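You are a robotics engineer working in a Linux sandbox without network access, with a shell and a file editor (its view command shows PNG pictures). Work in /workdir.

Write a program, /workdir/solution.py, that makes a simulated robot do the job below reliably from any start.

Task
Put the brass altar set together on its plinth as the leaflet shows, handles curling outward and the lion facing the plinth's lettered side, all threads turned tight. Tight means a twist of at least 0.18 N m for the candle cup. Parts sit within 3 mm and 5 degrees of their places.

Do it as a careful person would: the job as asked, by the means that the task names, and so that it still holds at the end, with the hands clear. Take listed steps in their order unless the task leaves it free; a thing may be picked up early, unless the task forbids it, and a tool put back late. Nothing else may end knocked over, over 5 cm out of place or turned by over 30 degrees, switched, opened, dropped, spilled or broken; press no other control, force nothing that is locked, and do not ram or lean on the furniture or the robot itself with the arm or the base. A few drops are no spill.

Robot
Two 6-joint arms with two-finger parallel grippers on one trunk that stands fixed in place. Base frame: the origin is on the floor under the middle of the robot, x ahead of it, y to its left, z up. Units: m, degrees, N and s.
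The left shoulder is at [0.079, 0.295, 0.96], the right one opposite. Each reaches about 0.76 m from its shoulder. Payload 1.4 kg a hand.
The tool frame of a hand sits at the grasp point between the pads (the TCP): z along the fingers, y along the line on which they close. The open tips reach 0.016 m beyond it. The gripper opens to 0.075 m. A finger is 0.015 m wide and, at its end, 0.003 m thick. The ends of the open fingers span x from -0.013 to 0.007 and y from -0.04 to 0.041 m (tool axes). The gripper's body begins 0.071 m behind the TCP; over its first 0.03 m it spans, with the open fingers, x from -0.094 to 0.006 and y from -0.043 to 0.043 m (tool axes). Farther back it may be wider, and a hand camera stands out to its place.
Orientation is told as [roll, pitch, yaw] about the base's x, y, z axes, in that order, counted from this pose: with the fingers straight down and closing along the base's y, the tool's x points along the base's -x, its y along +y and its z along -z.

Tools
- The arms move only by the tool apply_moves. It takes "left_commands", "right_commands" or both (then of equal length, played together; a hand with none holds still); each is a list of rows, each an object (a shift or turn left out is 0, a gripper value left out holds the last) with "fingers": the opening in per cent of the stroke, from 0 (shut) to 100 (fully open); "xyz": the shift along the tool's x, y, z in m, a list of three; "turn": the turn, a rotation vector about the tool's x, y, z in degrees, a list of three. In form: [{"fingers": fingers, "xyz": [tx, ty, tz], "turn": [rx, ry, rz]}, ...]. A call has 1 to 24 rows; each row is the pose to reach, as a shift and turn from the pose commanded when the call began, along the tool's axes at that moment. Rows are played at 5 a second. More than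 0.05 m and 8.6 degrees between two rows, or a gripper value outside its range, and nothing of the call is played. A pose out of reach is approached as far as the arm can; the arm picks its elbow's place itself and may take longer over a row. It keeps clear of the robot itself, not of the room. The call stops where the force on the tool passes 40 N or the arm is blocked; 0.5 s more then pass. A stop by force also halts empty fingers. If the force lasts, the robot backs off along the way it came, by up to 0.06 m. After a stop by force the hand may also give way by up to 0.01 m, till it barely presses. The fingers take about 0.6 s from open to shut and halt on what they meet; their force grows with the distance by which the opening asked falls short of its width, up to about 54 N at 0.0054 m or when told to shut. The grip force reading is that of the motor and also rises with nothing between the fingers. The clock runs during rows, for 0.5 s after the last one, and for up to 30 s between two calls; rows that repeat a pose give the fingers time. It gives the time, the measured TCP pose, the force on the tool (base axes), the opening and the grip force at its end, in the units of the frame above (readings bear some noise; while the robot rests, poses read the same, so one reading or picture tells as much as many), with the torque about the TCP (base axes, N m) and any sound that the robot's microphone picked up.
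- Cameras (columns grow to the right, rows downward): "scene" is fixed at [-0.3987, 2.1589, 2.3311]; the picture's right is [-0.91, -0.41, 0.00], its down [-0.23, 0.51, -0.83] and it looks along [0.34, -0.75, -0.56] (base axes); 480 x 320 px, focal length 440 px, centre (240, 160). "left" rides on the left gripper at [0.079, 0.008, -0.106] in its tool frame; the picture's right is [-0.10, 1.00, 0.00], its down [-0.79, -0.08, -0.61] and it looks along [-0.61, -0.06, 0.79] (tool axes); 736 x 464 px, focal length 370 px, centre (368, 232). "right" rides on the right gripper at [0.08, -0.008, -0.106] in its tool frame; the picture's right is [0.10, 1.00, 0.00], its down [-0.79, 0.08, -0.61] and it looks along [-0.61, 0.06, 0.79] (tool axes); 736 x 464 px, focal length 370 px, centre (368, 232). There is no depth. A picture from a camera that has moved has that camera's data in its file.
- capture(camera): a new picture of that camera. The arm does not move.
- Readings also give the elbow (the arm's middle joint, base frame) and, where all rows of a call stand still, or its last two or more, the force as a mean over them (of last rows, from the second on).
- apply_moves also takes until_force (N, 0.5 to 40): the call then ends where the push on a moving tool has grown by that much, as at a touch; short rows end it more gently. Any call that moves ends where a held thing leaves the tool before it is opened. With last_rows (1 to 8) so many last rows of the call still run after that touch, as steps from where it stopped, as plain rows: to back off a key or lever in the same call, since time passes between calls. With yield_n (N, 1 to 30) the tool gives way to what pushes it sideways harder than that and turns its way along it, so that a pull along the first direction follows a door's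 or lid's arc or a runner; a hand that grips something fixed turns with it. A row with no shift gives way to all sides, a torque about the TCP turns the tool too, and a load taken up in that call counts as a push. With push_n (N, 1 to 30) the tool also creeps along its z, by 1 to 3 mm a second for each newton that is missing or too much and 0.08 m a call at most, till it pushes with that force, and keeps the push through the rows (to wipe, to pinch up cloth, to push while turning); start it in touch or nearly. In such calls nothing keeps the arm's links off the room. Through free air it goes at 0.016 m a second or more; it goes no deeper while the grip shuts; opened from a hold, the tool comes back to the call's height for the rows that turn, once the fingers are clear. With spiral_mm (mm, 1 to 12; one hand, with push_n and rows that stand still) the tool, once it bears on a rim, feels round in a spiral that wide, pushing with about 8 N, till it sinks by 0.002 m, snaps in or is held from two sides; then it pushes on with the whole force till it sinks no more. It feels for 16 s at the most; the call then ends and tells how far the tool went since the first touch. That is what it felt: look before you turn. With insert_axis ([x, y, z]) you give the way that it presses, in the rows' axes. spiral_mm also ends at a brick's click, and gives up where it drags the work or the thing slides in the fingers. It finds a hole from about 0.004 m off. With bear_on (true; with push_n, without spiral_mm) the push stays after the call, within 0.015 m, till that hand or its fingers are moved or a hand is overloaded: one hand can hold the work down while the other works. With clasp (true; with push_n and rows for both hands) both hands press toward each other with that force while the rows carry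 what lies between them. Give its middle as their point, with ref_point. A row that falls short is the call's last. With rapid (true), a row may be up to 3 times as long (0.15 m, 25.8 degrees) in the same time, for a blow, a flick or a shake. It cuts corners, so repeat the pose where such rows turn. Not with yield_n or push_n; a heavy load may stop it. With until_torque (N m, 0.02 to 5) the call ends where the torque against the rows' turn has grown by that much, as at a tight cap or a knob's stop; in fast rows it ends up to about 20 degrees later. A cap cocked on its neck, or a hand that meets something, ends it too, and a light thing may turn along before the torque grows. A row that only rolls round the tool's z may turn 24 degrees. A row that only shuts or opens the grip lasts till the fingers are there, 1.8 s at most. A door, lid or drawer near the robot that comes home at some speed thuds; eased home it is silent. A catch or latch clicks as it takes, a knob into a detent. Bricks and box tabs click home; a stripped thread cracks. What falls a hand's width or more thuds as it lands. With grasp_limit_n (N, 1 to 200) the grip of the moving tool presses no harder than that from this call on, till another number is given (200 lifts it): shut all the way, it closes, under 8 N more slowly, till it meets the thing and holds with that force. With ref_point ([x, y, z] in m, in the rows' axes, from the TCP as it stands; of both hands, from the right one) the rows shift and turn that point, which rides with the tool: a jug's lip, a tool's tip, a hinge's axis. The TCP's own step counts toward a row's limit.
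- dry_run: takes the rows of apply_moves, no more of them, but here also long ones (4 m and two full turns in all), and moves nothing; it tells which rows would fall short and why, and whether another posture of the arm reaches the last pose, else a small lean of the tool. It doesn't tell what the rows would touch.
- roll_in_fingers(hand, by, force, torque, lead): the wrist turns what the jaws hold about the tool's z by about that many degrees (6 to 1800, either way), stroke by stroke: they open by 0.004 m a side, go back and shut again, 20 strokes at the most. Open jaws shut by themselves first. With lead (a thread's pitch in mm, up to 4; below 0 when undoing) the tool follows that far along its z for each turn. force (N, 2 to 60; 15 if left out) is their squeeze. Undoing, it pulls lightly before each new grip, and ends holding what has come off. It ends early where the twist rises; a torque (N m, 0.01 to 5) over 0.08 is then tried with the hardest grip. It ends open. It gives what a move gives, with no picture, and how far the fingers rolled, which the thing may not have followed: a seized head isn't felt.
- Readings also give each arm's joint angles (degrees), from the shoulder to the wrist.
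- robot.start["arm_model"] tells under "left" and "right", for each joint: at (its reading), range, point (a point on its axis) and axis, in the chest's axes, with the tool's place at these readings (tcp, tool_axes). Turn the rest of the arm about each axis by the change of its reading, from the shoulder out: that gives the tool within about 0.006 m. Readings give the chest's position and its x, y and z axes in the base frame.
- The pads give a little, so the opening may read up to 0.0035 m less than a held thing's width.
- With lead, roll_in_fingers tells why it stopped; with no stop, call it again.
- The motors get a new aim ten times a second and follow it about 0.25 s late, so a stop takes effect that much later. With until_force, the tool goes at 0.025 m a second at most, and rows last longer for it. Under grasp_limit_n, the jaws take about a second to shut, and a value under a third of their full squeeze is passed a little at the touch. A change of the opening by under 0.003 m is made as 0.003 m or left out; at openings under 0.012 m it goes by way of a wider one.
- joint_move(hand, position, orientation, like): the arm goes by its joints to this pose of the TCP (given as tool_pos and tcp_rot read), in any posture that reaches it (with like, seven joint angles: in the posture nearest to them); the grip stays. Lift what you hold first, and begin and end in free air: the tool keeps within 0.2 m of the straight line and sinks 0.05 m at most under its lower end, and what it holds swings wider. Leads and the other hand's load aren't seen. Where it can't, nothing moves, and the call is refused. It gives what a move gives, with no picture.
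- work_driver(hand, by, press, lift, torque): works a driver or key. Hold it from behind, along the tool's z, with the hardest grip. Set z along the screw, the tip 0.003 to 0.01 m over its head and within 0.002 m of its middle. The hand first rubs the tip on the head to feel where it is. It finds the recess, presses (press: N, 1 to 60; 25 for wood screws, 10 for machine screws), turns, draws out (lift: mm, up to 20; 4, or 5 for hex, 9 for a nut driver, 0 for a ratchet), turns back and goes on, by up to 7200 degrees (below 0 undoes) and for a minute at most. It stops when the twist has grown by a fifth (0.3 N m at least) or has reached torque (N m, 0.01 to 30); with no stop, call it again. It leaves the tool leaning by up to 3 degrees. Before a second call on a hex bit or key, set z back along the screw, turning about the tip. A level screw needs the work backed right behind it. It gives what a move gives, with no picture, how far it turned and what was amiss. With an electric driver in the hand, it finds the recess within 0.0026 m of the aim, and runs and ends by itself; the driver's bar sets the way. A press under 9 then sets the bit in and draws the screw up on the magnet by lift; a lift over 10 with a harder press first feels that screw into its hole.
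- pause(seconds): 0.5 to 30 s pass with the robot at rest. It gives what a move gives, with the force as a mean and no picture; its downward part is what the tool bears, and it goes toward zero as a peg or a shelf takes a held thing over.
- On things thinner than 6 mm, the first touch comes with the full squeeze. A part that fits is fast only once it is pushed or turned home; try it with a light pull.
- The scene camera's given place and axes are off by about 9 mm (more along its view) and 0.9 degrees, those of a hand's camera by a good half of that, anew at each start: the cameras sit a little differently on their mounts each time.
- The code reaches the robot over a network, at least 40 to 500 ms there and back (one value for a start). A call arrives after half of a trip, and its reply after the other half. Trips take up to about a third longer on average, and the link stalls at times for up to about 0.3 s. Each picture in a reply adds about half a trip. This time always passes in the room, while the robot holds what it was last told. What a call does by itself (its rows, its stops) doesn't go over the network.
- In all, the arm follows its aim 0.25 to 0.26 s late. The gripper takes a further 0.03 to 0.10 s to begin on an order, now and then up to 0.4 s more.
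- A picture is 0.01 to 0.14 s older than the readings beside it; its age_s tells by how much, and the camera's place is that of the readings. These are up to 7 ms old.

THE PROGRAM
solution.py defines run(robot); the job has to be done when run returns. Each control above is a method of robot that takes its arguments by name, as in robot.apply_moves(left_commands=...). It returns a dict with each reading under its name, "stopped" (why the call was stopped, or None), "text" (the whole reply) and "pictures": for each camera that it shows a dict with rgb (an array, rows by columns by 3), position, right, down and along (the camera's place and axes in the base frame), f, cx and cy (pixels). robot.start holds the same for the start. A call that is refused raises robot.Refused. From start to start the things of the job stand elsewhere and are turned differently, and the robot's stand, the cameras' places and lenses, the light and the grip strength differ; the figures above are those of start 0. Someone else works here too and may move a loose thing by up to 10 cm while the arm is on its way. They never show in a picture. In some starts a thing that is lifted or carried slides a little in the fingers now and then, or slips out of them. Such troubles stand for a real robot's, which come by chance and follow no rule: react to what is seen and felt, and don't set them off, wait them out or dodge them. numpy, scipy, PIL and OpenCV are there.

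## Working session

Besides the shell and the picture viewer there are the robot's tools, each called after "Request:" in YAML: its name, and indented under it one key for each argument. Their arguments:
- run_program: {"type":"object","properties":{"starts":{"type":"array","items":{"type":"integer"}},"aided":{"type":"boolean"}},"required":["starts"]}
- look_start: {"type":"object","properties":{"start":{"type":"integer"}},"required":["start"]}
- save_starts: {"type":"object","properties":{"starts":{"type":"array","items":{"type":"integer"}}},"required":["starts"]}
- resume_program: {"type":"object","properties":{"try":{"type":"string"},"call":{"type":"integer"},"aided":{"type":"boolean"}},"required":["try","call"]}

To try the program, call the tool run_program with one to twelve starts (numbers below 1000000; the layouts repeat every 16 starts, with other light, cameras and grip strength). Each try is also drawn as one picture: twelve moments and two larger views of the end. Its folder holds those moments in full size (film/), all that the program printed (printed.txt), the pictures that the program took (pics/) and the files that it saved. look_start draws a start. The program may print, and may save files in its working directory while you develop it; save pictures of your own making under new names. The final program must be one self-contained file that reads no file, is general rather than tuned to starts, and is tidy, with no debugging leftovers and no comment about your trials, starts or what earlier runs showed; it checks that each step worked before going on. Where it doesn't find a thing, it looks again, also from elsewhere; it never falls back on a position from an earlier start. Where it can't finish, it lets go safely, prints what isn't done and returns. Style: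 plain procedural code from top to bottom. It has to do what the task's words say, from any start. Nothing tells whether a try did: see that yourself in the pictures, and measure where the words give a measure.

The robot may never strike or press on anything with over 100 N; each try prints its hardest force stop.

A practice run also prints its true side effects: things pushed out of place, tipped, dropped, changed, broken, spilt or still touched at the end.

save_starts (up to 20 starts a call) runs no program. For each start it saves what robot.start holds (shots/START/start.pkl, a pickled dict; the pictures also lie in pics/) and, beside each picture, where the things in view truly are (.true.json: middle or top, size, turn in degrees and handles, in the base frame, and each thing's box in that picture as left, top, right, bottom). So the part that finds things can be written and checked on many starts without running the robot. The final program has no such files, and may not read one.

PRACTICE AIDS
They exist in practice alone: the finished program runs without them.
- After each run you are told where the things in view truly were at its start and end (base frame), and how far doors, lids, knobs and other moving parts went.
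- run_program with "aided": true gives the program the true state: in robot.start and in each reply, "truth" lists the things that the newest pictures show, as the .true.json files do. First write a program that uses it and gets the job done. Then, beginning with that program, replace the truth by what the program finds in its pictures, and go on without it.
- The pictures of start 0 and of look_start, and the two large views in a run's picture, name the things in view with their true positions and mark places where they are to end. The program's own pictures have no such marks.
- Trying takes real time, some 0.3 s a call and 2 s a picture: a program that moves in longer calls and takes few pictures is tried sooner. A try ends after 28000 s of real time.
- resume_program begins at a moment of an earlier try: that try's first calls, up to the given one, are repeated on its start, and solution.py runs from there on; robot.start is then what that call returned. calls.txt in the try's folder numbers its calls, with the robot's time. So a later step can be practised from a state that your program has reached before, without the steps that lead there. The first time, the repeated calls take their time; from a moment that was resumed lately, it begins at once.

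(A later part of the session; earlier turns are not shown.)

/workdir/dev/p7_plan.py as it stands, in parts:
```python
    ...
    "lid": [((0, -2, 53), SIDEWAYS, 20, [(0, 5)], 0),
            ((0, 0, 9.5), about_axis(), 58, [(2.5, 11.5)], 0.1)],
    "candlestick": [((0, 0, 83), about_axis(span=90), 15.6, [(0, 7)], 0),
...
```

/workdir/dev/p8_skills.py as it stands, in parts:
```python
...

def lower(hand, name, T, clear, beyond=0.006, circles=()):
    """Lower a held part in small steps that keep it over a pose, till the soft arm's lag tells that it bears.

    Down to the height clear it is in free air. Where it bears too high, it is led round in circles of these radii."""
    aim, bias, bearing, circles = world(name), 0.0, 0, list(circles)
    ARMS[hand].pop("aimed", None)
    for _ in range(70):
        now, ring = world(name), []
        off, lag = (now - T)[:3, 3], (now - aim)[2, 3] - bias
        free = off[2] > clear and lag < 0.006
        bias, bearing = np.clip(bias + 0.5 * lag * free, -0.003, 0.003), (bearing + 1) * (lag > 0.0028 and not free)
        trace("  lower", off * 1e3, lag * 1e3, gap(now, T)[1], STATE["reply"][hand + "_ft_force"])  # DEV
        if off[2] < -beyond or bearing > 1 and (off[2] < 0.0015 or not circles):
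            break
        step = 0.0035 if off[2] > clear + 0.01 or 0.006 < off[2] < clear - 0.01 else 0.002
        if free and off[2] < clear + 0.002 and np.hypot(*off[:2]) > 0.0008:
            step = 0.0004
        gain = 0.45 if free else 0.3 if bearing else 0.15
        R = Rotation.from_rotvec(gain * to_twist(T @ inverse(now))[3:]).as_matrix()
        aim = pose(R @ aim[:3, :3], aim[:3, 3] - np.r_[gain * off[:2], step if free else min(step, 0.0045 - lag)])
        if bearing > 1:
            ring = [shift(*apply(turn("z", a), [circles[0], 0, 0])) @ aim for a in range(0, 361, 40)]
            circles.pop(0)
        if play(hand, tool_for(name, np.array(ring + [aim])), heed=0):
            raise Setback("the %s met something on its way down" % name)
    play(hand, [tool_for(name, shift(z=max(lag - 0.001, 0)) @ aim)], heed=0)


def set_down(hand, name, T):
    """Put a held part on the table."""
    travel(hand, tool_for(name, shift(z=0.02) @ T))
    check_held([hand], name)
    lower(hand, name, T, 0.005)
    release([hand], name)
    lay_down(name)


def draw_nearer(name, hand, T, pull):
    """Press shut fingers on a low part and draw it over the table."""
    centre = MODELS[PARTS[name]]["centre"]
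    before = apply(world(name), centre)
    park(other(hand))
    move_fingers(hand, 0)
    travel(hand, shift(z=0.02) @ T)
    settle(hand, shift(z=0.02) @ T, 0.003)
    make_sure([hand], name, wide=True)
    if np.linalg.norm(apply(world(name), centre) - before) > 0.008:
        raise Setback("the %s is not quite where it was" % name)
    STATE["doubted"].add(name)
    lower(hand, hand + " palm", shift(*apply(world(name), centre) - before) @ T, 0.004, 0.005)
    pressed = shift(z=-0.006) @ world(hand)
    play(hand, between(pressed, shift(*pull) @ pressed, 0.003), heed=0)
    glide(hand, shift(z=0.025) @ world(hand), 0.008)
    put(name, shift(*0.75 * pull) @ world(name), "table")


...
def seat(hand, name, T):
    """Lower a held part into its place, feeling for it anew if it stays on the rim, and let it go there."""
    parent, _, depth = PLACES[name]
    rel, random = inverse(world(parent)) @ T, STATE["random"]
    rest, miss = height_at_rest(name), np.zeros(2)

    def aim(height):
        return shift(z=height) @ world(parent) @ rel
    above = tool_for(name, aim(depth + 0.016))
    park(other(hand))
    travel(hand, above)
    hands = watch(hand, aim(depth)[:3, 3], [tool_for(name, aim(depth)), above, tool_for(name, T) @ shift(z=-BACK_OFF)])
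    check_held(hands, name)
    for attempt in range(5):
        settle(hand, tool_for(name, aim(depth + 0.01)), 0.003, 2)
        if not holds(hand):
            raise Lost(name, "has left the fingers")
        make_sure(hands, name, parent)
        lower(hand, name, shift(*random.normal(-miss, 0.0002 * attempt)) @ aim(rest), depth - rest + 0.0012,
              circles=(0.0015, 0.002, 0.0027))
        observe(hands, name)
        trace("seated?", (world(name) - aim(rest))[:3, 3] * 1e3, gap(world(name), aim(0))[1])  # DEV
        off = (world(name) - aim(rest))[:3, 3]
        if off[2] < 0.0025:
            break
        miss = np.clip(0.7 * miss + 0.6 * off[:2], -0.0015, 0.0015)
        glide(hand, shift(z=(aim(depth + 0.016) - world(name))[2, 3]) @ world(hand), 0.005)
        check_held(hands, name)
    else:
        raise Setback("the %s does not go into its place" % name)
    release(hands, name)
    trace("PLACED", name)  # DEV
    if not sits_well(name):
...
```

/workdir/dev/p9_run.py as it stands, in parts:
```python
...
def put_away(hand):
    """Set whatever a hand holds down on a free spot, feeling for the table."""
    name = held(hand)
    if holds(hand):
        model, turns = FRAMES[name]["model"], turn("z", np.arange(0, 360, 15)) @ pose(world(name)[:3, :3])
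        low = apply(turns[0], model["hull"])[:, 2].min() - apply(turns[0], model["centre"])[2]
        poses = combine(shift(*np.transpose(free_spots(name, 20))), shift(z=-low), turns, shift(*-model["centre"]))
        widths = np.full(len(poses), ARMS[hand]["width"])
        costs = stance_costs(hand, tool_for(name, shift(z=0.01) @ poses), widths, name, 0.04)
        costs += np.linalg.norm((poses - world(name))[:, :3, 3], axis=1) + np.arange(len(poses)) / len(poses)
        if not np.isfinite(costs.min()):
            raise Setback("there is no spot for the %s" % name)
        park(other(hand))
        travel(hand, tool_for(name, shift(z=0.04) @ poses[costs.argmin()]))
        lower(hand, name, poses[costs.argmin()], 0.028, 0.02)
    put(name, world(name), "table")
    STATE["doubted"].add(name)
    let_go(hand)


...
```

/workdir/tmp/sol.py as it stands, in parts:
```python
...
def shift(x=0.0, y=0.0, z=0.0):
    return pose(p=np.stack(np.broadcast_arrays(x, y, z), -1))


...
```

```bash
cd /workdir; cp -r dev old/dev_047; python3 - <<'E'
import sys
sys.path.insert(0,'tmp'); from ed import *
sub('p8_skills.py','''def lower(hand, name, T, clear, beyond=0.006, circles=()):
    """Lower a held part in small steps that keep it over a pose, till the soft arm's lag tells that it bears.

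    Down to the height clear it is in free air. Where it bears too high, it is led round in circles of these radii."""''',
'''def lower(hand, name, T, clear, floor, circles=()):
    """Lower a held part in small steps that keep it over a pose, till the soft arm's lag tells that it bears.

    It is in free air down to the height clear, and goes no deeper than the height floor. Where it bears too high, it
    is led round in circles of these radii."""''')
sub('p8_skills.py','if off[2] < -beyond or bearing','if off[2] < floor or bearing')
sub('p8_skills.py','lower(hand, name, T, 0.005)','lower(hand, name, T, 0.005, -0.006)')
sub('p8_skills.py','- before) @ T, 0.004, 0.005)','- before) @ T, 0.004, -0.005)')
sub('p9_run.py','poses[costs.argmin()], 0.028, 0.02)','poses[costs.argmin()], 0.028, -0.02)')
sub('p8_skills.py','''        lower(hand, name, shift(*random.normal(-miss, 0.0002 * attempt)) @ aim(rest), depth - rest + 0.0012,
              circles=(0.0015, 0.002, 0.0027))''','''        lower(hand, name, shift(*random.normal(-miss, 0.0002 * attempt)) @ aim(rest), depth - rest + 0.0012, 0.001,
              circles=(0.0015, 0.002, 0.0027))''')
sub('p8_skills.py','''        if off[2] < 0.0025:
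            break''','''        if off[2] < 0.0025 or attempt and off[2] + 0.002 < depth < 0.01:
            break''')
sub('p8_skills.py','''    """Lower a held part into its place, feeling for it anew if it stays on the rim, and let it go there."""''',
'''    """Lower a held part into its place, feeling for it anew if it stays on the rim, and let it go there.

    A part that has entered a shallow seat but is kept up by the fingers is left to slide home."""''')
sub('p7_plan.py','58, [(2.5, 11.5)], 0.1)]','58, [(2.5, 11.5)], 0.4)]')
E
grep -n "lower(" dev/*.py; python3 dev/build.py go; ls tmp/exp_on; cat dev/build.py
```

```text
dev/p8_skills.py:173:def lower(hand, name, T, clear, floor, circles=()):
dev/p8_skills.py:206:    lower(hand, name, T, 0.005, -0.006)
dev/p8_skills.py:223:    lower(hand, hand + " palm", shift(*apply(world(name), centre) - before) @ T, 0.004, -0.005)
dev/p8_skills.py:277:        lower(hand, name, shift(*random.normal(-miss, 0.0002 * attempt)) @ aim(rest), depth - rest + 0.0012, 0.001,
dev/p9_run.py:24:        lower(hand, name, poses[costs.argmin()], 0.028, -0.02)
import glob,sys,re
final='final' in sys.argv
s='\n'.join(open(f).read().strip('\n')+'\n\n' for f in sorted(glob.glob('/workdir/dev/p[0-9]_*.py')))
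if final: s=''.join(l.replace('#FINAL ','') for l in s.splitlines(True) if '# DEV' not in l)
s=re.sub(r'\n{4,}','\n\n\n',s).strip('\n')+'\n'
open('/workdir/solution.py' if final or 'go' in sys.argv else '/workdir/tmp/sol.py','w').write(s)
if 'go' in sys.argv: open('/workdir/tmp/sol.py','w').write(s)ls: cannot access 'tmp/exp_on': No such file or directory
```

```bash
cd /workdir; cat dev/p4_vision.py | sed -n 1,242p
```

```text
# ---------------------------------------------------------------- pictures

TONES = np.float32([[0.35, 0.5, 0.15], [1, -1, 0], [0, 0.7, -0.7]]).T
# Polished metal takes on the colours of what it mirrors.
LOOKS = {"brass": ("brass", "copper"), "copper": ("brass", "copper", "wood"), "wood": ("wood",), "grey": ("grey",)}


def ramp(x, a, b):
    return np.clip((x - a) / (b - a), 0, 1)


def make_view(rgb, hand, readings):
    """A picture, with how much each pixel looks like each material. The grey gripper gives the white balance."""
    soft = cv2.GaussianBlur(rgb.astype(np.float32), (0, 0), 0.7) + 6
    red, yellow, light = np.log(soft[..., 0] / soft[..., 1]), np.log(soft[..., 1] / soft[..., 2]), soft[..., 1]
    gripper = np.s_[425:, 290:450]
    red, yellow = red - np.median(red[gripper]), yellow - np.median(yellow[gripper])
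    hue, depth = np.degrees(np.arctan2(yellow, red)), np.hypot(red, yellow)
    gleam = ramp(light, 170, 225) * ramp(yellow, 0.04, 0.12)
    paints = dict(
        brass=np.maximum(ramp(hue, 36, 50) * ramp(hue, 135, 115) * ramp(yellow, 0.2, 0.32), gleam),
        copper=ramp(hue, 18, 28) * ramp(hue, 58, 48) * ramp(depth, 0.36, 0.48),
        wood=ramp(hue, -40, -15) * ramp(red, 0.03, 0.13)
        * np.maximum(ramp(hue, 32, 22), ramp(hue, 55, 42) * ramp(depth, 0.5, 0.4)),
        grey=ramp(depth, 0.16, 0.08) * ramp(light, 170, 140),
        paper=ramp(light, 150, 190) * ramp(depth, 0.25, 0.15),
        green=ramp(red, -0.03, -0.12) * ramp(light, 190, 160))
    grain = np.median(np.linalg.norm(np.diff(cv2.blur(rgb[:400] @ TONES, (1, 3)), axis=1), axis=2))
    return dict(rgb=rgb, hand=hand, readings=readings, slack=np.zeros(6), lens=ARMS[hand]["lens"],
                faint=3 + 1.5 * grain, paints={k: np.uint8(255 * v) for k, v in paints.items()})


def look(hand):
    picture = STATE["robot"].capture(camera=hand)["pictures"][hand]
    note_pose(hand, camera_pose(picture) @ inverse(ARMS[hand]["mount"]))
    return make_view(picture["rgb"], hand, STATE["readings"])


def each(views):
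    """Go through views with the arms set as they stood for each, and leave them as they stand now."""
    try:
        for view in views:
            q, opening = view["readings"][view["hand"]]
            stage({**view["readings"], view["hand"]: (q + np.degrees(view["slack"]), opening)})
            yield view
    finally:
        stage(STATE["readings"])


def eye(view):
    return world(view["hand"] + " camera")


def paint_of(view, name):
    return np.max([view["paints"][paint] for paint in LOOKS[FRAMES[name]["model"]["paint"]]], 0) * np.float32(1 / 255)


def project(lens, points):
    return points[..., :2] / np.maximum(points[..., 2:], 1e-3) * lens[0] + lens[1:]


def pixels(view, points):
    return project(view["lens"], apply(inverse(eye(view)), points))


def in_picture(u):
    return (u > 4).all(-1) & (u < [731, 459]).all(-1)


def pixel_ray(lens, u):
    u = np.asarray(u, float)
    return unit(np.concatenate([(u - lens[1:]) / lens[0], np.ones(u.shape[:-1] + (1,))], -1))


def sample(image, u, kind=cv2.INTER_LINEAR):
    u = np.clip(u, -9000, 9000).astype(np.float32)
    return cv2.remap(image, u[..., 0], u[..., 1], kind, borderMode=cv2.BORDER_REPLICATE)


def cover(view, names, grow):
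    """The pixels within the bodies' convex outlines, grown by some pixels."""
    mask = np.zeros(view["rgb"].shape[:2], np.uint8)
    for name in names:
        points = apply(inverse(eye(view)) @ world(name), FRAMES[name]["model"]["hull"])
        if (points[:, 2] > 0.02).sum() > 3:
            u = project(view["lens"], points[points[:, 2] > 0.02])
            cv2.fillConvexPoly(mask, cv2.convexHull(np.int32(np.round(u))), 1)
    return cv2.dilate(mask, np.ones((2 * grow + 1,) * 2, np.uint8))


# ---------------------------------------------------------------- fitting shapes to pictures


def outline(view, name, spacing):
    """The visible edge points of a body: place on it, pixel, normal, and whether it is an outer edge."""
    model, lens, to_camera = FRAMES[name]["model"], view["lens"], inverse(eye(view))
    T = to_camera @ world(name)
    if not in_picture(project(lens, apply(T, model["hull"]))).any():
        return None
    origin = inverse(T)[:3, 3]
    facing1, facing2 = (np.einsum("ij,ij->i", model[n], origin - model["p"]) > 0 for n in ("n1", "n2"))
    i = np.nonzero((facing1 != facing2) | (model["crease"] & facing1))[0]
    q = apply(T, model["p"][i])
    u = project(lens, q)
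    along = project(lens, q + model["piece"][i] @ T[:3, :3].T) - u
    length = np.linalg.norm(along, axis=1) * ((q[:, 2] > 0.03) & in_picture(u))
    if length.sum() < 10 * spacing:
        return None
    k = np.unique(np.searchsorted(np.cumsum(length), np.arange(0.5, length.sum(), spacing)))
    i, q, u, normal = i[k], q[k], u[k], unit(along[k])[:, ::-1] * [1, -1]
    outward = (model["n1"][i] + model["n2"][i]) @ T[:3, :3].T
    normal *= np.sign(np.sum((project(lens, q + 1e-4 * outward) - u) * normal, 1, keepdims=True) + 1e-12)
    lifted = model["p"][i] + 0.25 * MM * unit(model["n1"][i] * facing1[i, None] + model["n2"][i] * facing2[i, None])
    seen, outer = ~blocked(model, lifted, origin, 0), facing1[i] != facing2[i]
    lifted, past = apply(T, lifted), pixel_ray(lens, u + 2.0 * normal) * 0.9
    for body in bodies():
        back, shape = inverse(to_camera @ world(body)), FRAMES[body]["model"]
        if body != name and seen.any():
            margin = 0.3 * MM if body in lineage(name) or name in lineage(body) else 1.2 * MM
            seen[seen] = ~blocked(shape, apply(back, lifted[seen]), back[:3, 3], margin)
        if shape["paint"] in LOOKS[model["paint"]] and (seen & outer).any():
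            outer[seen & outer] = ~blocked(shape, apply(back, past[seen & outer]), back[:3, 3], 0)
    if seen.sum() < 6:
        return None
    return dict(p=model["p"][i[seen]], u=u[seen], normal=normal[seen], outer=outer[seen], depth=q[seen, 2])


def edge_candidates(view, name, line, reach):
    """The picture's edges along the normal of each outline point: offsets, strengths, and how their colours suit."""
    s = np.arange(-reach - 2.5, reach + 2.6, 0.5)
    track = line["u"][:, None] + s[None, :, None] * line["normal"][:, None]
    side, rgb = 1.2 * line["normal"][:, None, ::-1] * [1, -1], view["rgb"].astype(np.float32)
    tone = sum(sample(rgb, track + k * side, cv2.INTER_CUBIC) for k in (-1, 0, 1)) @ TONES / 3
    slope = np.linalg.norm(tone[:, 5:-3] - tone[:, 3:-5], axis=2)
    a, b, c = slope[:, :-2], slope[:, 1:-1], slope[:, 2:]
    peak = (b > a) & (b >= c)
    paint = sample(paint_of(view, name), track)
    inside, beyond = np.maximum(paint[:, :-10], paint[:, 2:-8]), np.minimum(paint[:, 10:], paint[:, 8:-2])
    match = np.where(line["outer"][:, None], 0.06 + 0.94 * inside * (1 - beyond), 0.15 + 0.45 * inside * beyond)
    offset = s[5:-5] + 0.25 * (a - c) / np.minimum(a - 2 * b + c, -1e-6) * peak
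    return offset, peak * b ** 3 / (b ** 3 + view["faint"] ** 3), match


def pixel_motion(view, name, points, free):
    """How the pixels of a body's points move as the free frames are nudged (points x 2 x 6 for each frame)."""
    C, X = eye(view), apply(world(name), points)
    q = apply(inverse(C), X)
    G = np.stack([np.outer(1 / q[:, 2], C[:3, k]) - np.outer(q[:, k] / q[:, 2] ** 2, C[:3, 2]) for k in (0, 1)], 1)
    blocks = []
    for frame in free:
        link = frame.removesuffix(" arm")
        moved = G * view["lens"][0] * ((link in lineage(name)) - (link in lineage(view["hand"] + " camera")))
        if link in SIDES:
            levers = joint_levers(link, ARMS[link]["links"], X)
            if frame != link:
                home = joint_frames(link, HOME + joint_errors(link))
                levers = levers - joint_levers(link, home, home[-1][:3, 3])
            blocks.append(moved @ levers)
        else:
            axes = world(FRAMES[frame]["parent"])[:3, :3]
            blocks += [moved @ axes, np.cross((X - world(frame)[:3, 3])[:, None], moved) @ axes]
    return np.concatenate(blocks, 2)


def nudge_all(free, x):
    for name, part in zip(free, x.reshape(-1, 6)):
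        nudge(name, part)
    stage(STATE["readings"])


def seek(views, names, priors, scale=1.0, tries=600, rounds=7):
    """Move the frames in priors (name: covariance) till the bodies' outlines enclose their colours: wide and rough."""
    free, parts = list(priors), []
    for view in each(views):
        for name in names:
            line = outline(view, name, 6.0)
            if line and line["outer"].sum() > 3:
                p, u, normal = (line[key][line["outer"]] for key in ("p", "u", "normal"))
                motion = pixel_motion(view, name, p, free).reshape(2 * len(p), -1)
                parts.append((paint_of(view, name), u, normal, motion))
    if not parts:
        return
    cov, drift = block_diag(*priors.values()), np.concatenate([FRAMES[name]["drift"] for name in free])
    random, mean, info, cov = np.random.default_rng(0), 0 * drift, np.linalg.inv(cov), cov * scale ** 2
    motion = np.vstack([part[3] for part in parts])
    for _ in range(rounds):
        width = np.clip(0.5 * np.sqrt(np.mean(np.sum(motion @ cov * motion, 1))), 1.5, 8.0)
        x = mean + random.standard_normal((tries, len(mean))) @ np.linalg.cholesky(cov).T
        x[0] = mean
        score = -0.002 * np.sum((x + drift) @ info * (x + drift), 1)
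        for paint, u, normal, m in parts:
            soft, at = cv2.GaussianBlur(paint, (0, 0), 0.6 * width), u + (x @ m.T).reshape(tries, -1, 2)
            score += (sample(soft, at - width * normal) - sample(soft, at + width * normal)).sum(1) * 2 / len(motion)
        best = x[np.argsort(-score)[:tries // 15]]
        mean, cov = best[:tries // 60].mean(0), 0.8 * np.cov(best.T) + 0.2 * cov
    nudge_all(free, mean)


def fit(views, names, priors, widths=(3.0, 1.6, 0.9), slack=0.001):
    """Move the frames in priors till the bodies' edges lie on the pictures' edges.

    Each view may also correct its arm's joints by about slack degrees, and each outline may be a little bolder or
    leaner. Returns for each body the share of its outer edge points that were found (before a ground of like colour,
    any edge counts, but for less), their number, and the share of all its edge points."""
    free, slacks = list(priors), np.radians(np.repeat(slack * np.ones(len(views)), 6))
    for width in widths:
        rows, bold = [], []
        for k, view in enumerate(each(views)):
            for name in names:
                line = outline(view, name, max(2.5, width))
                if line:
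                    motion = pixel_motion(view, name, line["p"], free + [view["hand"]])
                    J = np.einsum("ij,ijk->ik", line["normal"], motion)
                    J = np.hstack([J[:, :-6], np.kron(np.eye(len(views))[k], J[:, -6:])])
                    edges = edge_candidates(view, name, line, int(3 * width) + 1)
                    scale = MM * view["lens"][0] / line["depth"][:, None]
                    rows.append((J, *edges, line["outer"], scale, np.full(len(J), names.index(name))))
                    bold.append((0.3 + 0.15 * scale) * line["outer"][:, None])
        if not rows:
            return {name: (0.0, 0, 0.0) for name in names}
        J, offset, strength, match, outer, scale, owner = (np.concatenate(column) for column in zip(*rows))
        J, weight = np.hstack([J, block_diag(*bold)]), strength * match
        info = np.linalg.inv(block_diag(*priors.values(), np.diag(slacks ** 2), np.eye(len(bold))))
        drift = np.concatenate([FRAMES[name]["drift"] for name in free] + [view["slack"] for view in views])
        drift, x = np.r_[drift, np.zeros(len(bold))], np.zeros(len(info))
        for _ in range(8):
            belief = weight * np.exp(-0.5 * ((offset - (J @ x)[:, None]) / width) ** 2)
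            total = belief.sum(1)
            aim = (belief * offset).sum(1) / (total + 1e-9)
            trust = total / (total + 0.25) / ((1.5 * width) ** 2 + 2 * scale[:, 0] ** 2)
            x = np.linalg.solve(J.T @ (J * trust[:, None]) + info, J.T @ (trust * aim) - info @ drift)
        for view, part in zip(views, x[6 * len(free):-len(bold)].reshape(-1, 6)):
            view["slack"] = view["slack"] + part
        nudge_all(free, x[:6 * len(free)])
    close = np.abs(offset - (J @ x)[:, None]) < np.maximum(1.3, 0.7 * scale)
    hit, edged = (weight * close).max(1) > np.where(outer, 0.3, 0.2), (strength * close).max(1) > 0.5

    def share(found, among):
        return found[among].sum() / (among.sum() + 3)
    return {name: (max(share(hit, outer & own), share(edged, outer & own) - 0.22), sum(outer & own), share(hit, own))
            for name, own in zip(names, owner == np.arange(len(names))[:, None])}
```

Request:
run_program:
  starts: [56,57,58,60,61,62,63,75,64,65,66,67]

```text
start 56: the program ran to its end; ended at 1773 s after 819 calls; force stops 0; side effects: none; picture: runs/048_start56/film.png
truly, at the start (base frame, m): wooden plinth middle [0.436, 0.21, 0.757], turned -98.0 degrees; brass censer middle [0.554, 0.508, 0.788], turned -140.0 degrees; copper ash cup middle [0.273, 0.394, 0.763], turned 53.0 degrees; lion lid middle [0.351, 0.52, 0.771], turned 126.0 degrees; curled handle middle [0.307, 0.318, 0.75], turned -144.0 degrees; brass candlestick middle [0.629, 0.006, 0.806], turned -154.0 degrees; drip pan middle [0.3, -0.111, 0.748], turned 82.0 degrees; curled handle middle [0.273, 0.498, 0.747], turned -6.0 degrees; brass candlestick middle [0.534, -0.117, 0.806], turned 93.0 degrees; drip pan middle [0.44, -0.054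, 0.748], turned 18.0 degrees; candle cup middle [0.595, 0.246, 0.755], turned 102.0 degrees; candle cup middle [0.292, 0.071, 0.755], turned 61.0 degrees
truly, at the end (base frame, m): wooden plinth middle [0.436, 0.21, 0.757], turned -98.0 degrees; brass censer middle [0.437, 0.21, 0.815], turned -98.0 degrees; copper ash cup middle [0.437, 0.209, 0.853], turned -16.0 degrees; lion lid middle [0.437, 0.209, 0.899], turned -98.0 degrees; curled handle middle [0.43, 0.156, 0.86], turned -98.0 degrees; brass candlestick middle [0.455, 0.339, 0.832], turned 170.0 degrees; drip pan middle [0.419, 0.081, 0.879], turned 147.0 degrees; curled handle middle [0.445, 0.264, 0.86], turned 82.0 degrees; brass candlestick middle [0.418, 0.082, 0.832], turned 170.0 degrees; drip pan middle [0.455, 0.34, 0.879], turned 40.0 degrees; candle cup middle [0.455, 0.339, 0.905], turned -172.0 degrees; candle cup middle [0.418, 0.082, 0.905], turned 100.0 degrees
Setback: the ash cup is not where it should be
The altar set is put together.

start 57: the program ran to its end; ended at 1693 s after 814 calls; force stops 0; side effects: none; picture: runs/048_start57/film.png
truly, at the start (base frame, m): wooden plinth middle [0.48, 0.063, 0.757], turned -88.0 degrees; brass censer middle [0.607, 0.4, 0.788], turned -177.0 degrees; copper ash cup middle [0.619, 0.107, 0.763], turned -102.0 degrees; lion lid middle [0.417, 0.418, 0.771], turned 163.0 degrees; curled handle middle [0.341, 0.325, 0.747], turned 78.0 degrees; brass candlestick middle [0.594, -0.188, 0.806], turned -156.0 degrees; drip pan middle [0.63, -0.039, 0.748], turned 81.0 degrees; curled handle middle [0.603, 0.203, 0.747], turned -118.0 degrees; brass candlestick middle [0.484, -0.255, 0.806], turned -22.0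 degrees; drip pan middle [0.547, -0.411, 0.748], turned -69.0 degrees; candle cup middle [0.325, -0.094, 0.755], turned -62.0 degrees; candle cup middle [0.38, 0.195, 0.755], turned -175.0 degrees
truly, at the end (base frame, m): wooden plinth middle [0.48, 0.063, 0.757], turned -88.0 degrees; brass censer middle [0.48, 0.064, 0.815], turned -88.0 degrees; copper ash cup middle [0.481, 0.064, 0.853], turned -100.0 degrees; lion lid middle [0.481, 0.063, 0.899], turned -88.0 degrees; curled handle middle [0.478, 0.119, 0.86], turned 93.0 degrees; brass candlestick middle [0.475, 0.193, 0.832], turned -180.0 degrees; drip pan middle [0.475, 0.194, 0.879], turned 64.0 degrees; curled handle middle [0.482, 0.01, 0.86], turned -88.0 degrees; brass candlestick middle [0.484, -0.067, 0.832], turned 0.0 degrees; drip pan middle [0.484, -0.066, 0.879], turned -7.0 degrees; candle cup middle [0.484, -0.067, 0.905], turned -161.0 degrees; candle cup middle [0.475, 0.193, 0.905], turned -169.0 degrees
The altar set is put together.

start 58: the program ran to its end; ended at 1951 s after 1162 calls; force stops 0; side effects: none; picture: runs/048_start58/film.png
truly, at the start (base frame, m): wooden plinth middle [0.505, 0.15, 0.757], turned -90.0 degrees; brass censer middle [0.495, 0.489, 0.788], turned 163.0 degrees; copper ash cup middle [0.391, 0.302, 0.763], turned 23.0 degrees; lion lid middle [0.379, 0.39, 0.771], turned -82.0 degrees; curled handle middle [0.404, 0.005, 0.747], turned 27.0 degrees; brass candlestick middle [0.695, -0.157, 0.806], turned -12.0 degrees; drip pan middle [0.375, -0.15, 0.748], turned 23.0 degrees; curled handle middle [0.302, 0.005, 0.747], turned 100.0 degrees; brass candlestick middle [0.629, -0.248, 0.806], turned 93.0 degrees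; drip pan middle [0.434, -0.331, 0.748], turned -54.0 degrees; candle cup middle [0.6, -0.006, 0.755], turned 162.0 degrees; candle cup middle [0.471, -0.089, 0.755], turned -155.0 degrees
truly, at the end (base frame, m): wooden plinth middle [0.505, 0.15, 0.757], turned -90.0 degrees; brass censer middle [0.505, 0.15, 0.815], turned -90.0 degrees; copper ash cup middle [0.506, 0.151, 0.853], turned -69.0 degrees; lion lid middle [0.506, 0.152, 0.899], turned -90.0 degrees; curled handle middle [0.505, 0.205, 0.86], turned 89.0 degrees; brass candlestick middle [0.505, 0.28, 0.832], turned -2.0 degrees; drip pan middle [0.506, 0.28, 0.879], turned 52.0 degrees; curled handle middle [0.506, 0.096, 0.86], turned -90.0 degrees; brass candlestick middle [0.505, 0.02, 0.832], turned 88.0 degrees; drip pan middle [0.506, 0.02, 0.879], turned 33.0 degrees; candle cup middle [0.505, 0.28, 0.905], turned -150.0 degrees; candle cup middle [0.505, 0.02, 0.905], turned 137.0 degrees
Setback: the censer does not go into its place
The altar set is put together.

start 60: the program ran to its end; ended at 1989 s after 1014 calls; force stops 0; side effects: none; picture: runs/048_start60/film.png
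truly, at the start (base frame, m): wooden plinth middle [0.466, 0.085, 0.757], turned -90.0 degrees; brass censer middle [0.553, 0.438, 0.788], turned 51.0 degrees; copper ash cup middle [0.354, 0.301, 0.763], turned -13.0 degrees; lion lid middle [0.612, 0.31, 0.771], turned 89.0 degrees; curled handle middle [0.27, 0.301, 0.747], turned 2.0 degrees; brass candlestick middle [0.578, -0.273, 0.806], turned -6.0 degrees; drip pan middle [0.33, -0.191, 0.748], turned -48.0 degrees; curled handle middle [0.336, 0.43, 0.747], turned 46.0 degrees; brass candlestick middle [0.318, -0.288, 0.806], turned 174.0 degrees; drip pan middle [0.583, -0.157, 0.748], turned 83.0 degrees; candle cup middle [0.613, 0.153, 0.755], turned -95.0 degrees; candle cup middle [0.331, -0.044, 0.755], turned -79.0 degrees
truly, at the end (base frame, m): wooden plinth middle [0.467, 0.085, 0.757], turned -90.0 degrees; brass censer middle [0.466, 0.085, 0.815], turned -90.0 degrees; copper ash cup middle [0.467, 0.084, 0.853], turned 79.0 degrees; lion lid middle [0.467, 0.085, 0.899], turned -89.0 degrees; curled handle middle [0.466, 0.028, 0.86], turned -90.0 degrees; brass candlestick middle [0.467, 0.215, 0.832], turned -2.0 degrees; drip pan middle [0.467, -0.045, 0.879], turned -35.0 degrees; curled handle middle [0.466, 0.141, 0.86], turned 90.0 degrees; brass candlestick middle [0.467, -0.045, 0.832], turned -2.0 degrees; drip pan middle [0.467, 0.215, 0.879], turned 128.0 degrees; candle cup middle [0.467, 0.215, 0.905], turned 143.0 degrees; candle cup middle [0.467, -0.045, 0.905], turned 176.0 degrees
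Setback: the censer has slid in the fingers
Setback: the left arm was stopped on its way: stopped in row 5 (left hand): the held thing left the tool; the commanded pose is now the measured one
Setback: the left arm was stopped on its way: it fell short of its aim
Setback: the left arm was stopped on its way: stopped in row 20 (left hand): the held thing left the tool; the commanded pose is now the measured one
Setback: the right arm was stopped on its way: stopped in row 5 (right hand): the held thing left the tool; the commanded pose is now the measured one
The altar set is put together.

start 61: the program ran to its end; ended at 1663 s after 895 calls; force stops 0; side effects: none; picture: runs/048_start61/film.png
truly, at the start (base frame, m): wooden plinth middle [0.554, 0.119, 0.757], turned -89.0 degrees; brass censer middle [0.596, 0.453, 0.788], turned 121.0 degrees; copper ash cup middle [0.433, 0.343, 0.763], turned -165.0 degrees; lion lid middle [0.676, 0.198, 0.771], turned 71.0 degrees; curled handle middle [0.362, 0.104, 0.747], turned -172.0 degrees; brass candlestick middle [0.68, -0.048, 0.806], turned 113.0 degrees; drip pan middle [0.414, -0.156, 0.748], turned 58.0 degrees; curled handle middle [0.572, -0.116, 0.747], turned -103.0 degrees; brass candlestick middle [0.568, -0.203, 0.806], turned -76.0 degrees; drip pan middle [0.484, -0.322, 0.748], turned 72.0 degrees; candle cup middle [0.424, 0.036, 0.755], turned -20.0 degrees; candle cup middle [0.398, 0.25, 0.755], turned -124.0 degrees
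truly, at the end (base frame, m): wooden plinth middle [0.554, 0.119, 0.757], turned -89.0 degrees; brass censer middle [0.554, 0.118, 0.815], turned -89.0 degrees; copper ash cup middle [0.554, 0.117, 0.853], turned 119.0 degrees; lion lid middle [0.555, 0.118, 0.899], turned -89.0 degrees; curled handle middle [0.553, 0.173, 0.86], turned 91.0 degrees; brass candlestick middle [0.552, 0.249, 0.832], turned 89.0 degrees; drip pan middle [0.552, 0.248, 0.879], turned 112.0 degrees; curled handle middle [0.555, 0.063, 0.86], turned -91.0 degrees; brass candlestick middle [0.556, -0.011, 0.832], turned 0.0 degrees; drip pan middle [0.556, -0.011, 0.879], turned 144.0 degrees; candle cup middle [0.556, -0.011, 0.905], turned -158.0 degrees; candle cup middle [0.552, 0.249, 0.905], turned 146.0 degrees
The altar set is put together.

start 62: the program ran to its end; ended at 1995 s after 970 calls; force stops 0; side effects: none; picture: runs/048_start62/film.png
truly, at the start (base frame, m): wooden plinth middle [0.505, 0.2, 0.757], turned -90.0 degrees; brass censer middle [0.687, 0.551, 0.788], turned 150.0 degrees; copper ash cup middle [0.669, 0.269, 0.763], turned 162.0 degrees; lion lid middle [0.504, 0.451, 0.771], turned 103.0 degrees; curled handle middle [0.411, 0.28, 0.747], turned 170.0 degrees; brass candlestick middle [0.571, -0.034, 0.806], turned -77.0 degrees; drip pan middle [0.658, 0.095, 0.748], turned 154.0 degrees; curled handle middle [0.363, 0.02, 0.747], turned 41.0 degrees; brass candlestick middle [0.434, -0.199, 0.806], turned 113.0 degrees; drip pan middle [0.45, -0.087, 0.748], turned -147.0 degrees; candle cup middle [0.344, 0.13, 0.755], turned 130.0 degrees; candle cup middle [0.354, -0.133, 0.755], turned -90.0 degrees
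truly, at the end (base frame, m): wooden plinth middle [0.505, 0.2, 0.757], turned -90.0 degrees; brass censer middle [0.505, 0.201, 0.815], turned -90.0 degrees; copper ash cup middle [0.505, 0.201, 0.853], turned 146.0 degrees; lion lid middle [0.505, 0.202, 0.899], turned -90.0 degrees; curled handle middle [0.505, 0.255, 0.86], turned 90.0 degrees; brass candlestick middle [0.505, 0.33, 0.832], turned -92.0 degrees; drip pan middle [0.506, 0.33, 0.879], turned -104.0 degrees; curled handle middle [0.505, 0.146, 0.86], turned -90.0 degrees; brass candlestick middle [0.505, 0.07, 0.832], turned 88.0 degrees; drip pan middle [0.505, 0.071, 0.879], turned -146.0 degrees; candle cup middle [0.505, 0.33, 0.905], turned 147.0 degrees; candle cup middle [0.505, 0.07, 0.905], turned -155.0 degrees
Setback: the left arm was stopped: stopped in row 4 (left hand): the held thing left the tool; the commanded pose is now the measured one
Setback: the handle 2 has slid in the fingers
Setback: the left arm was stopped on its way: stopped in row 1 (left hand): the held thing left the tool; the commanded pose is now the measured one
Setback: the left arm was stopped on its way: stopped in row 10 (left hand): the held thing left the tool; the commanded pose is now the measured one
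The altar set is put together.

start 63: the program ran to its end; ended at 1705 s after 839 calls; force stops 0; side effects: none; picture: runs/048_start63/film.png
truly, at the start (base frame, m): wooden plinth middle [0.499, 0.133, 0.757], turned -90.0 degrees; copper ash cup middle [0.359, 0.34, 0.763], turned 4.0 degrees; lion lid middle [0.53, 0.494, 0.771], turned 65.0 degrees; curled handle middle [0.468, -0.093, 0.747], turned 64.0 degrees; brass candlestick middle [0.536, -0.212, 0.806], turned 149.0 degrees; drip pan middle [0.396, -0.194, 0.748], turned 18.0 degrees; curled handle middle [0.609, 0.164, 0.747], turned 0.0 degrees; brass candlestick middle [0.495, -0.316, 0.806], turned 14.0 degrees; drip pan middle [0.353, 0.016, 0.748], turned 112.0 degrees; candle cup middle [0.602, 0.036, 0.755], turned 99.0 degrees; candle cup middle [0.381, -0.088, 0.755], turned 77.0 degrees
truly, at the end (base frame, m): wooden plinth middle [0.499, 0.133, 0.757], turned -90.0 degrees; brass censer middle [0.499, 0.134, 0.815], turned -90.0 degrees; copper ash cup middle [0.5, 0.134, 0.853], turned 31.0 degrees; lion lid middle [0.5, 0.134, 0.899], turned -89.0 degrees; curled handle middle [0.499, 0.08, 0.86], turned -89.0 degrees; brass candlestick middle [0.498, 0.263, 0.832], turned 179.0 degrees; drip pan middle [0.5, 0.004, 0.879], turned -28.0 degrees; curled handle middle [0.499, 0.189, 0.86], turned 90.0 degrees; brass candlestick middle [0.5, 0.003, 0.832], turned -91.0 degrees; drip pan middle [0.498, 0.264, 0.879], turned -144.0 degrees; candle cup middle [0.498, 0.263, 0.905], turned 120.0 degrees; candle cup middle [0.5, 0.003, 0.905], turned 143.0 degrees
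The altar set is put together.

start 75: the program ran to its end; ended at 1729 s after 781 calls; force stops 0; side effects: none; picture: runs/048_start75/film.png
truly, at the start (base frame, m): wooden plinth middle [0.478, 0.179, 0.757], turned -85.0 degrees; brass censer middle [0.664, 0.507, 0.788], turned 155.0 degrees; copper ash cup middle [0.339, 0.346, 0.763], turned 91.0 degrees; lion lid middle [0.507, 0.465, 0.771], turned -171.0 degrees; curled handle middle [0.331, 0.033, 0.747], turned -131.0 degrees; brass candlestick middle [0.6, -0.127, 0.806], turned 10.0 degrees; drip pan middle [0.653, 0.156, 0.748], turned 173.0 degrees; curled handle middle [0.361, 0.435, 0.747], turned -153.0 degrees; drip pan middle [0.441, -0.222, 0.748], turned 22.0 degrees; candle cup middle [0.321, 0.287, 0.755], turned 54.0 degrees; candle cup middle [0.495, -0.104, 0.755], turned 4.0 degrees
truly, at the end (base frame, m): wooden plinth middle [0.478, 0.179, 0.757], turned -85.0 degrees; brass censer middle [0.478, 0.18, 0.815], turned -85.0 degrees; copper ash cup middle [0.478, 0.179, 0.853], turned -8.0 degrees; lion lid middle [0.478, 0.179, 0.899], turned -84.0 degrees; curled handle middle [0.483, 0.125, 0.86], turned -85.0 degrees; brass candlestick middle [0.466, 0.309, 0.832], turned 4.0 degrees; drip pan middle [0.465, 0.309, 0.879], turned -107.0 degrees; curled handle middle [0.473, 0.234, 0.86], turned 94.0 degrees; brass candlestick middle [0.489, 0.05, 0.832], turned 94.0 degrees; drip pan middle [0.489, 0.051, 0.879], turned -4.0 degrees; candle cup middle [0.466, 0.309, 0.905], turned -161.0 degrees; candle cup middle [0.489, 0.05, 0.905], turned -154.0 degrees
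Setback: the censer is not where it should be
The altar set is put together.

start 64: the program ran to its end; ended at 1791 s after 956 calls; force stops 0; side effects: none; picture: runs/048_start64/film.png
truly, at the start (base frame, m): wooden plinth middle [0.576, 0.152, 0.757], turned -89.0 degrees; brass censer middle [0.651, 0.491, 0.788], turned -75.0 degrees; copper ash cup middle [0.366, 0.229, 0.763], turned -4.0 degrees; lion lid middle [0.491, 0.389, 0.771], turned -2.0 degrees; curled handle middle [0.533, 0.549, 0.747], turned -100.0 degrees; brass candlestick middle [0.612, -0.145, 0.806], turned -150.0 degrees; drip pan middle [0.501, -0.122, 0.748], turned 55.0 degrees; curled handle middle [0.446, 0.278, 0.747], turned 55.0 degrees; brass candlestick middle [0.518, -0.218, 0.806], turned 90.0 degrees; drip pan middle [0.397, 0.007, 0.748], turned -169.0 degrees; candle cup middle [0.359, 0.375, 0.755], turned -83.0 degrees; candle cup middle [0.743, 0.092, 0.755], turned 85.0 degrees
truly, at the end (base frame, m): wooden plinth middle [0.576, 0.152, 0.757], turned -89.0 degrees; brass censer middle [0.577, 0.153, 0.815], turned -89.0 degrees; copper ash cup middle [0.577, 0.153, 0.853], turned 58.0 degrees; lion lid middle [0.578, 0.153, 0.899], turned -91.0 degrees; curled handle middle [0.576, 0.207, 0.86], turned 92.0 degrees; brass candlestick middle [0.575, 0.282, 0.832], turned 179.0 degrees; drip pan middle [0.578, 0.023, 0.879], turned 68.0 degrees; curled handle middle [0.577, 0.098, 0.86], turned -90.0 degrees; brass candlestick middle [0.578, 0.022, 0.832], turned 89.0 degrees; drip pan middle [0.575, 0.282, 0.879], turned -168.0 degrees; candle cup middle [0.575, 0.282, 0.905], turned 178.0 degrees; candle cup middle [0.578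, 0.022, 0.905], turned 15.0 degrees
The altar set is put together.

start 65: the program ran to its end; ended at 1935 s after 910 calls; force stops 0; side effects: none; picture: runs/048_start65/film.png
truly, at the start (base frame, m): wooden plinth middle [0.555, 0.2, 0.757], turned -90.0 degrees; brass censer middle [0.632, 0.504, 0.788], turned 140.0 degrees; copper ash cup middle [0.362, 0.433, 0.763], turned 94.0 degrees; lion lid middle [0.454, 0.47, 0.771], turned 132.0 degrees; curled handle middle [0.46, 0.215, 0.747], turned 50.0 degrees; brass candlestick middle [0.702, -0.014, 0.806], turned -130.0 degrees; drip pan middle [0.447, -0.091, 0.748], turned -89.0 degrees; curled handle middle [0.352, 0.346, 0.747], turned -129.0 degrees; brass candlestick middle [0.703, -0.19, 0.806], turned 5.0 degrees; drip pan middle [0.423, 0.013, 0.748], turned 24.0 degrees; candle cup middle [0.459, 0.12, 0.755], turned 176.0 degrees; candle cup middle [0.447, 0.351, 0.755], turned 156.0 degrees
truly, at the end (base frame, m): wooden plinth middle [0.555, 0.2, 0.757], turned -90.0 degrees; brass censer middle [0.556, 0.2, 0.815], turned -91.0 degrees; copper ash cup middle [0.556, 0.201, 0.853], turned 109.0 degrees; lion lid middle [0.557, 0.202, 0.899], turned -91.0 degrees; curled handle middle [0.555, 0.146, 0.86], turned -91.0 degrees; brass candlestick middle [0.556, 0.33, 0.832], turned -92.0 degrees; drip pan middle [0.556, 0.07, 0.879], turned -100.0 degrees; curled handle middle [0.557, 0.255, 0.86], turned 90.0 degrees; brass candlestick middle [0.555, 0.07, 0.832], turned -2.0 degrees; drip pan middle [0.556, 0.33, 0.879], turned 20.0 degrees; candle cup middle [0.555, 0.07, 0.905], turned -137.0 degrees; candle cup middle [0.556, 0.33, 0.905], turned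 163.0 degrees
The altar set is put together.

start 66: the program ran to its end; ended at 1669 s after 846 calls; force stops 0; side effects: none; picture: runs/048_start66/film.png
truly, at the start (base frame, m): wooden plinth middle [0.528, 0.021, 0.757], turned -90.0 degrees; brass censer middle [0.597, 0.304, 0.788], turned -102.0 degrees; copper ash cup middle [0.698, 0.071, 0.763], turned 158.0 degrees; lion lid middle [0.486, 0.383, 0.771], turned -107.0 degrees; curled handle middle [0.368, 0.083, 0.747], turned 157.0 degrees; brass candlestick middle [0.662, -0.047, 0.806], turned 53.0 degrees; drip pan middle [0.579, -0.316, 0.748], turned -99.0 degrees; curled handle middle [0.402, -0.097, 0.747], turned -102.0 degrees; brass candlestick middle [0.723, -0.246, 0.806], turned -12.0 degrees; drip pan middle [0.469, -0.306, 0.748], turned -19.0 degrees; candle cup middle [0.465, 0.241, 0.755], turned 86.0 degrees; candle cup middle [0.476, -0.206, 0.755], turned 34.0 degrees
truly, at the end (base frame, m): wooden plinth middle [0.528, 0.021, 0.757], turned -91.0 degrees; brass censer middle [0.528, 0.021, 0.815], turned -91.0 degrees; copper ash cup middle [0.529, 0.022, 0.853], turned 169.0 degrees; lion lid middle [0.53, 0.022, 0.899], turned -91.0 degrees; curled handle middle [0.529, 0.076, 0.86], turned 90.0 degrees; brass candlestick middle [0.53, 0.151, 0.832], turned -2.0 degrees; drip pan middle [0.528, -0.109, 0.879], turned -25.0 degrees; curled handle middle [0.528, -0.033, 0.86], turned -91.0 degrees; brass candlestick middle [0.527, -0.109, 0.832], turned -2.0 degrees; drip pan middle [0.53, 0.151, 0.879], turned 65.0 degrees; candle cup middle [0.53, 0.151, 0.905], turned -170.0 degrees; candle cup middle [0.527, -0.109, 0.905], turned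 -97.0 degrees
The altar set is put together.

start 67: the program ran to its end; ended at 1180 s after 635 calls; force stops 0; side effects: none; picture: runs/048_start67/film.png
truly, at the start (base frame, m): wooden plinth middle [0.505, 0.15, 0.757], turned -90.0 degrees; brass censer middle [0.659, 0.326, 0.788], turned -81.0 degrees; copper ash cup middle [0.51, 0.418, 0.763], turned -8.0 degrees; lion lid middle [0.364, 0.343, 0.771], turned -115.0 degrees; curled handle middle [0.402, 0.211, 0.747], turned -169.0 degrees; brass candlestick middle [0.543, -0.332, 0.806], turned -116.0 degrees; drip pan middle [0.358, -0.043, 0.748], turned -135.0 degrees; curled handle middle [0.649, 0.107, 0.747], turned 111.0 degrees; brass candlestick middle [0.637, -0.192, 0.806], turned 137.0 degrees; drip pan middle [0.489, -0.153, 0.748], turned -23.0 degrees; candle cup middle [0.614, 0.208, 0.755], turned 34.0 degrees; candle cup middle [0.39, 0.057, 0.755], turned -165.0 degrees
truly, at the end (base frame, m): wooden plinth middle [0.505, 0.15, 0.757], turned -90.0 degrees; brass censer middle [0.505, 0.15, 0.815], turned -91.0 degrees; copper ash cup middle [0.506, 0.15, 0.853], turned -23.0 degrees; lion lid middle [0.364, 0.343, 0.771], turned -115.0 degrees; curled handle middle [0.402, 0.211, 0.747], turned -169.0 degrees; brass candlestick middle [0.543, -0.332, 0.806], turned -116.0 degrees; drip pan middle [0.358, -0.043, 0.748], turned -135.0 degrees; brass candlestick middle [0.637, -0.192, 0.806], turned 137.0 degrees; drip pan middle [0.489, -0.153, 0.748], turned -23.0 degrees; candle cup middle [0.417, 0.48, 0.758], turned 141.0 degrees; candle cup middle [0.39, 0.057, 0.755], turned -165.0 degrees
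Setback: the handle 1 has left the fingers
Setback: the handle 1 cannot be brought to its place from where it seems to be
Setback: the handle 1 cannot be brought to its place from where it seems to be
Setback: the handle 1 cannot be brought to its place from where it seems to be
Setback: the handle 1 cannot be brought to its place from where it seems to be
Setback: the handle 1 cannot be brought to its place from where it seems to be
Setback: the handle 1 cannot be brought to its place from where it seems to be
Setback: the handle 1 cannot be brought to its place from where it seems to be
Setback: the handle 1 cannot be brought to its place from where it seems to be
Setback: the handle 1 cannot be brought to its place from where it seems to be
Setback: the handle 1 cannot be brought to its place from where it seems to be
Setback: the handle 1 cannot be brought to its place from where it seems to be
Setback: the handle 1 cannot be brought to its place from where it seems to be
Not done: handle 1, handle 2, lid, candlestick 1, candlestick 2, drip pan 1, drip pan 2, candle cup 1, candle cup 2
```

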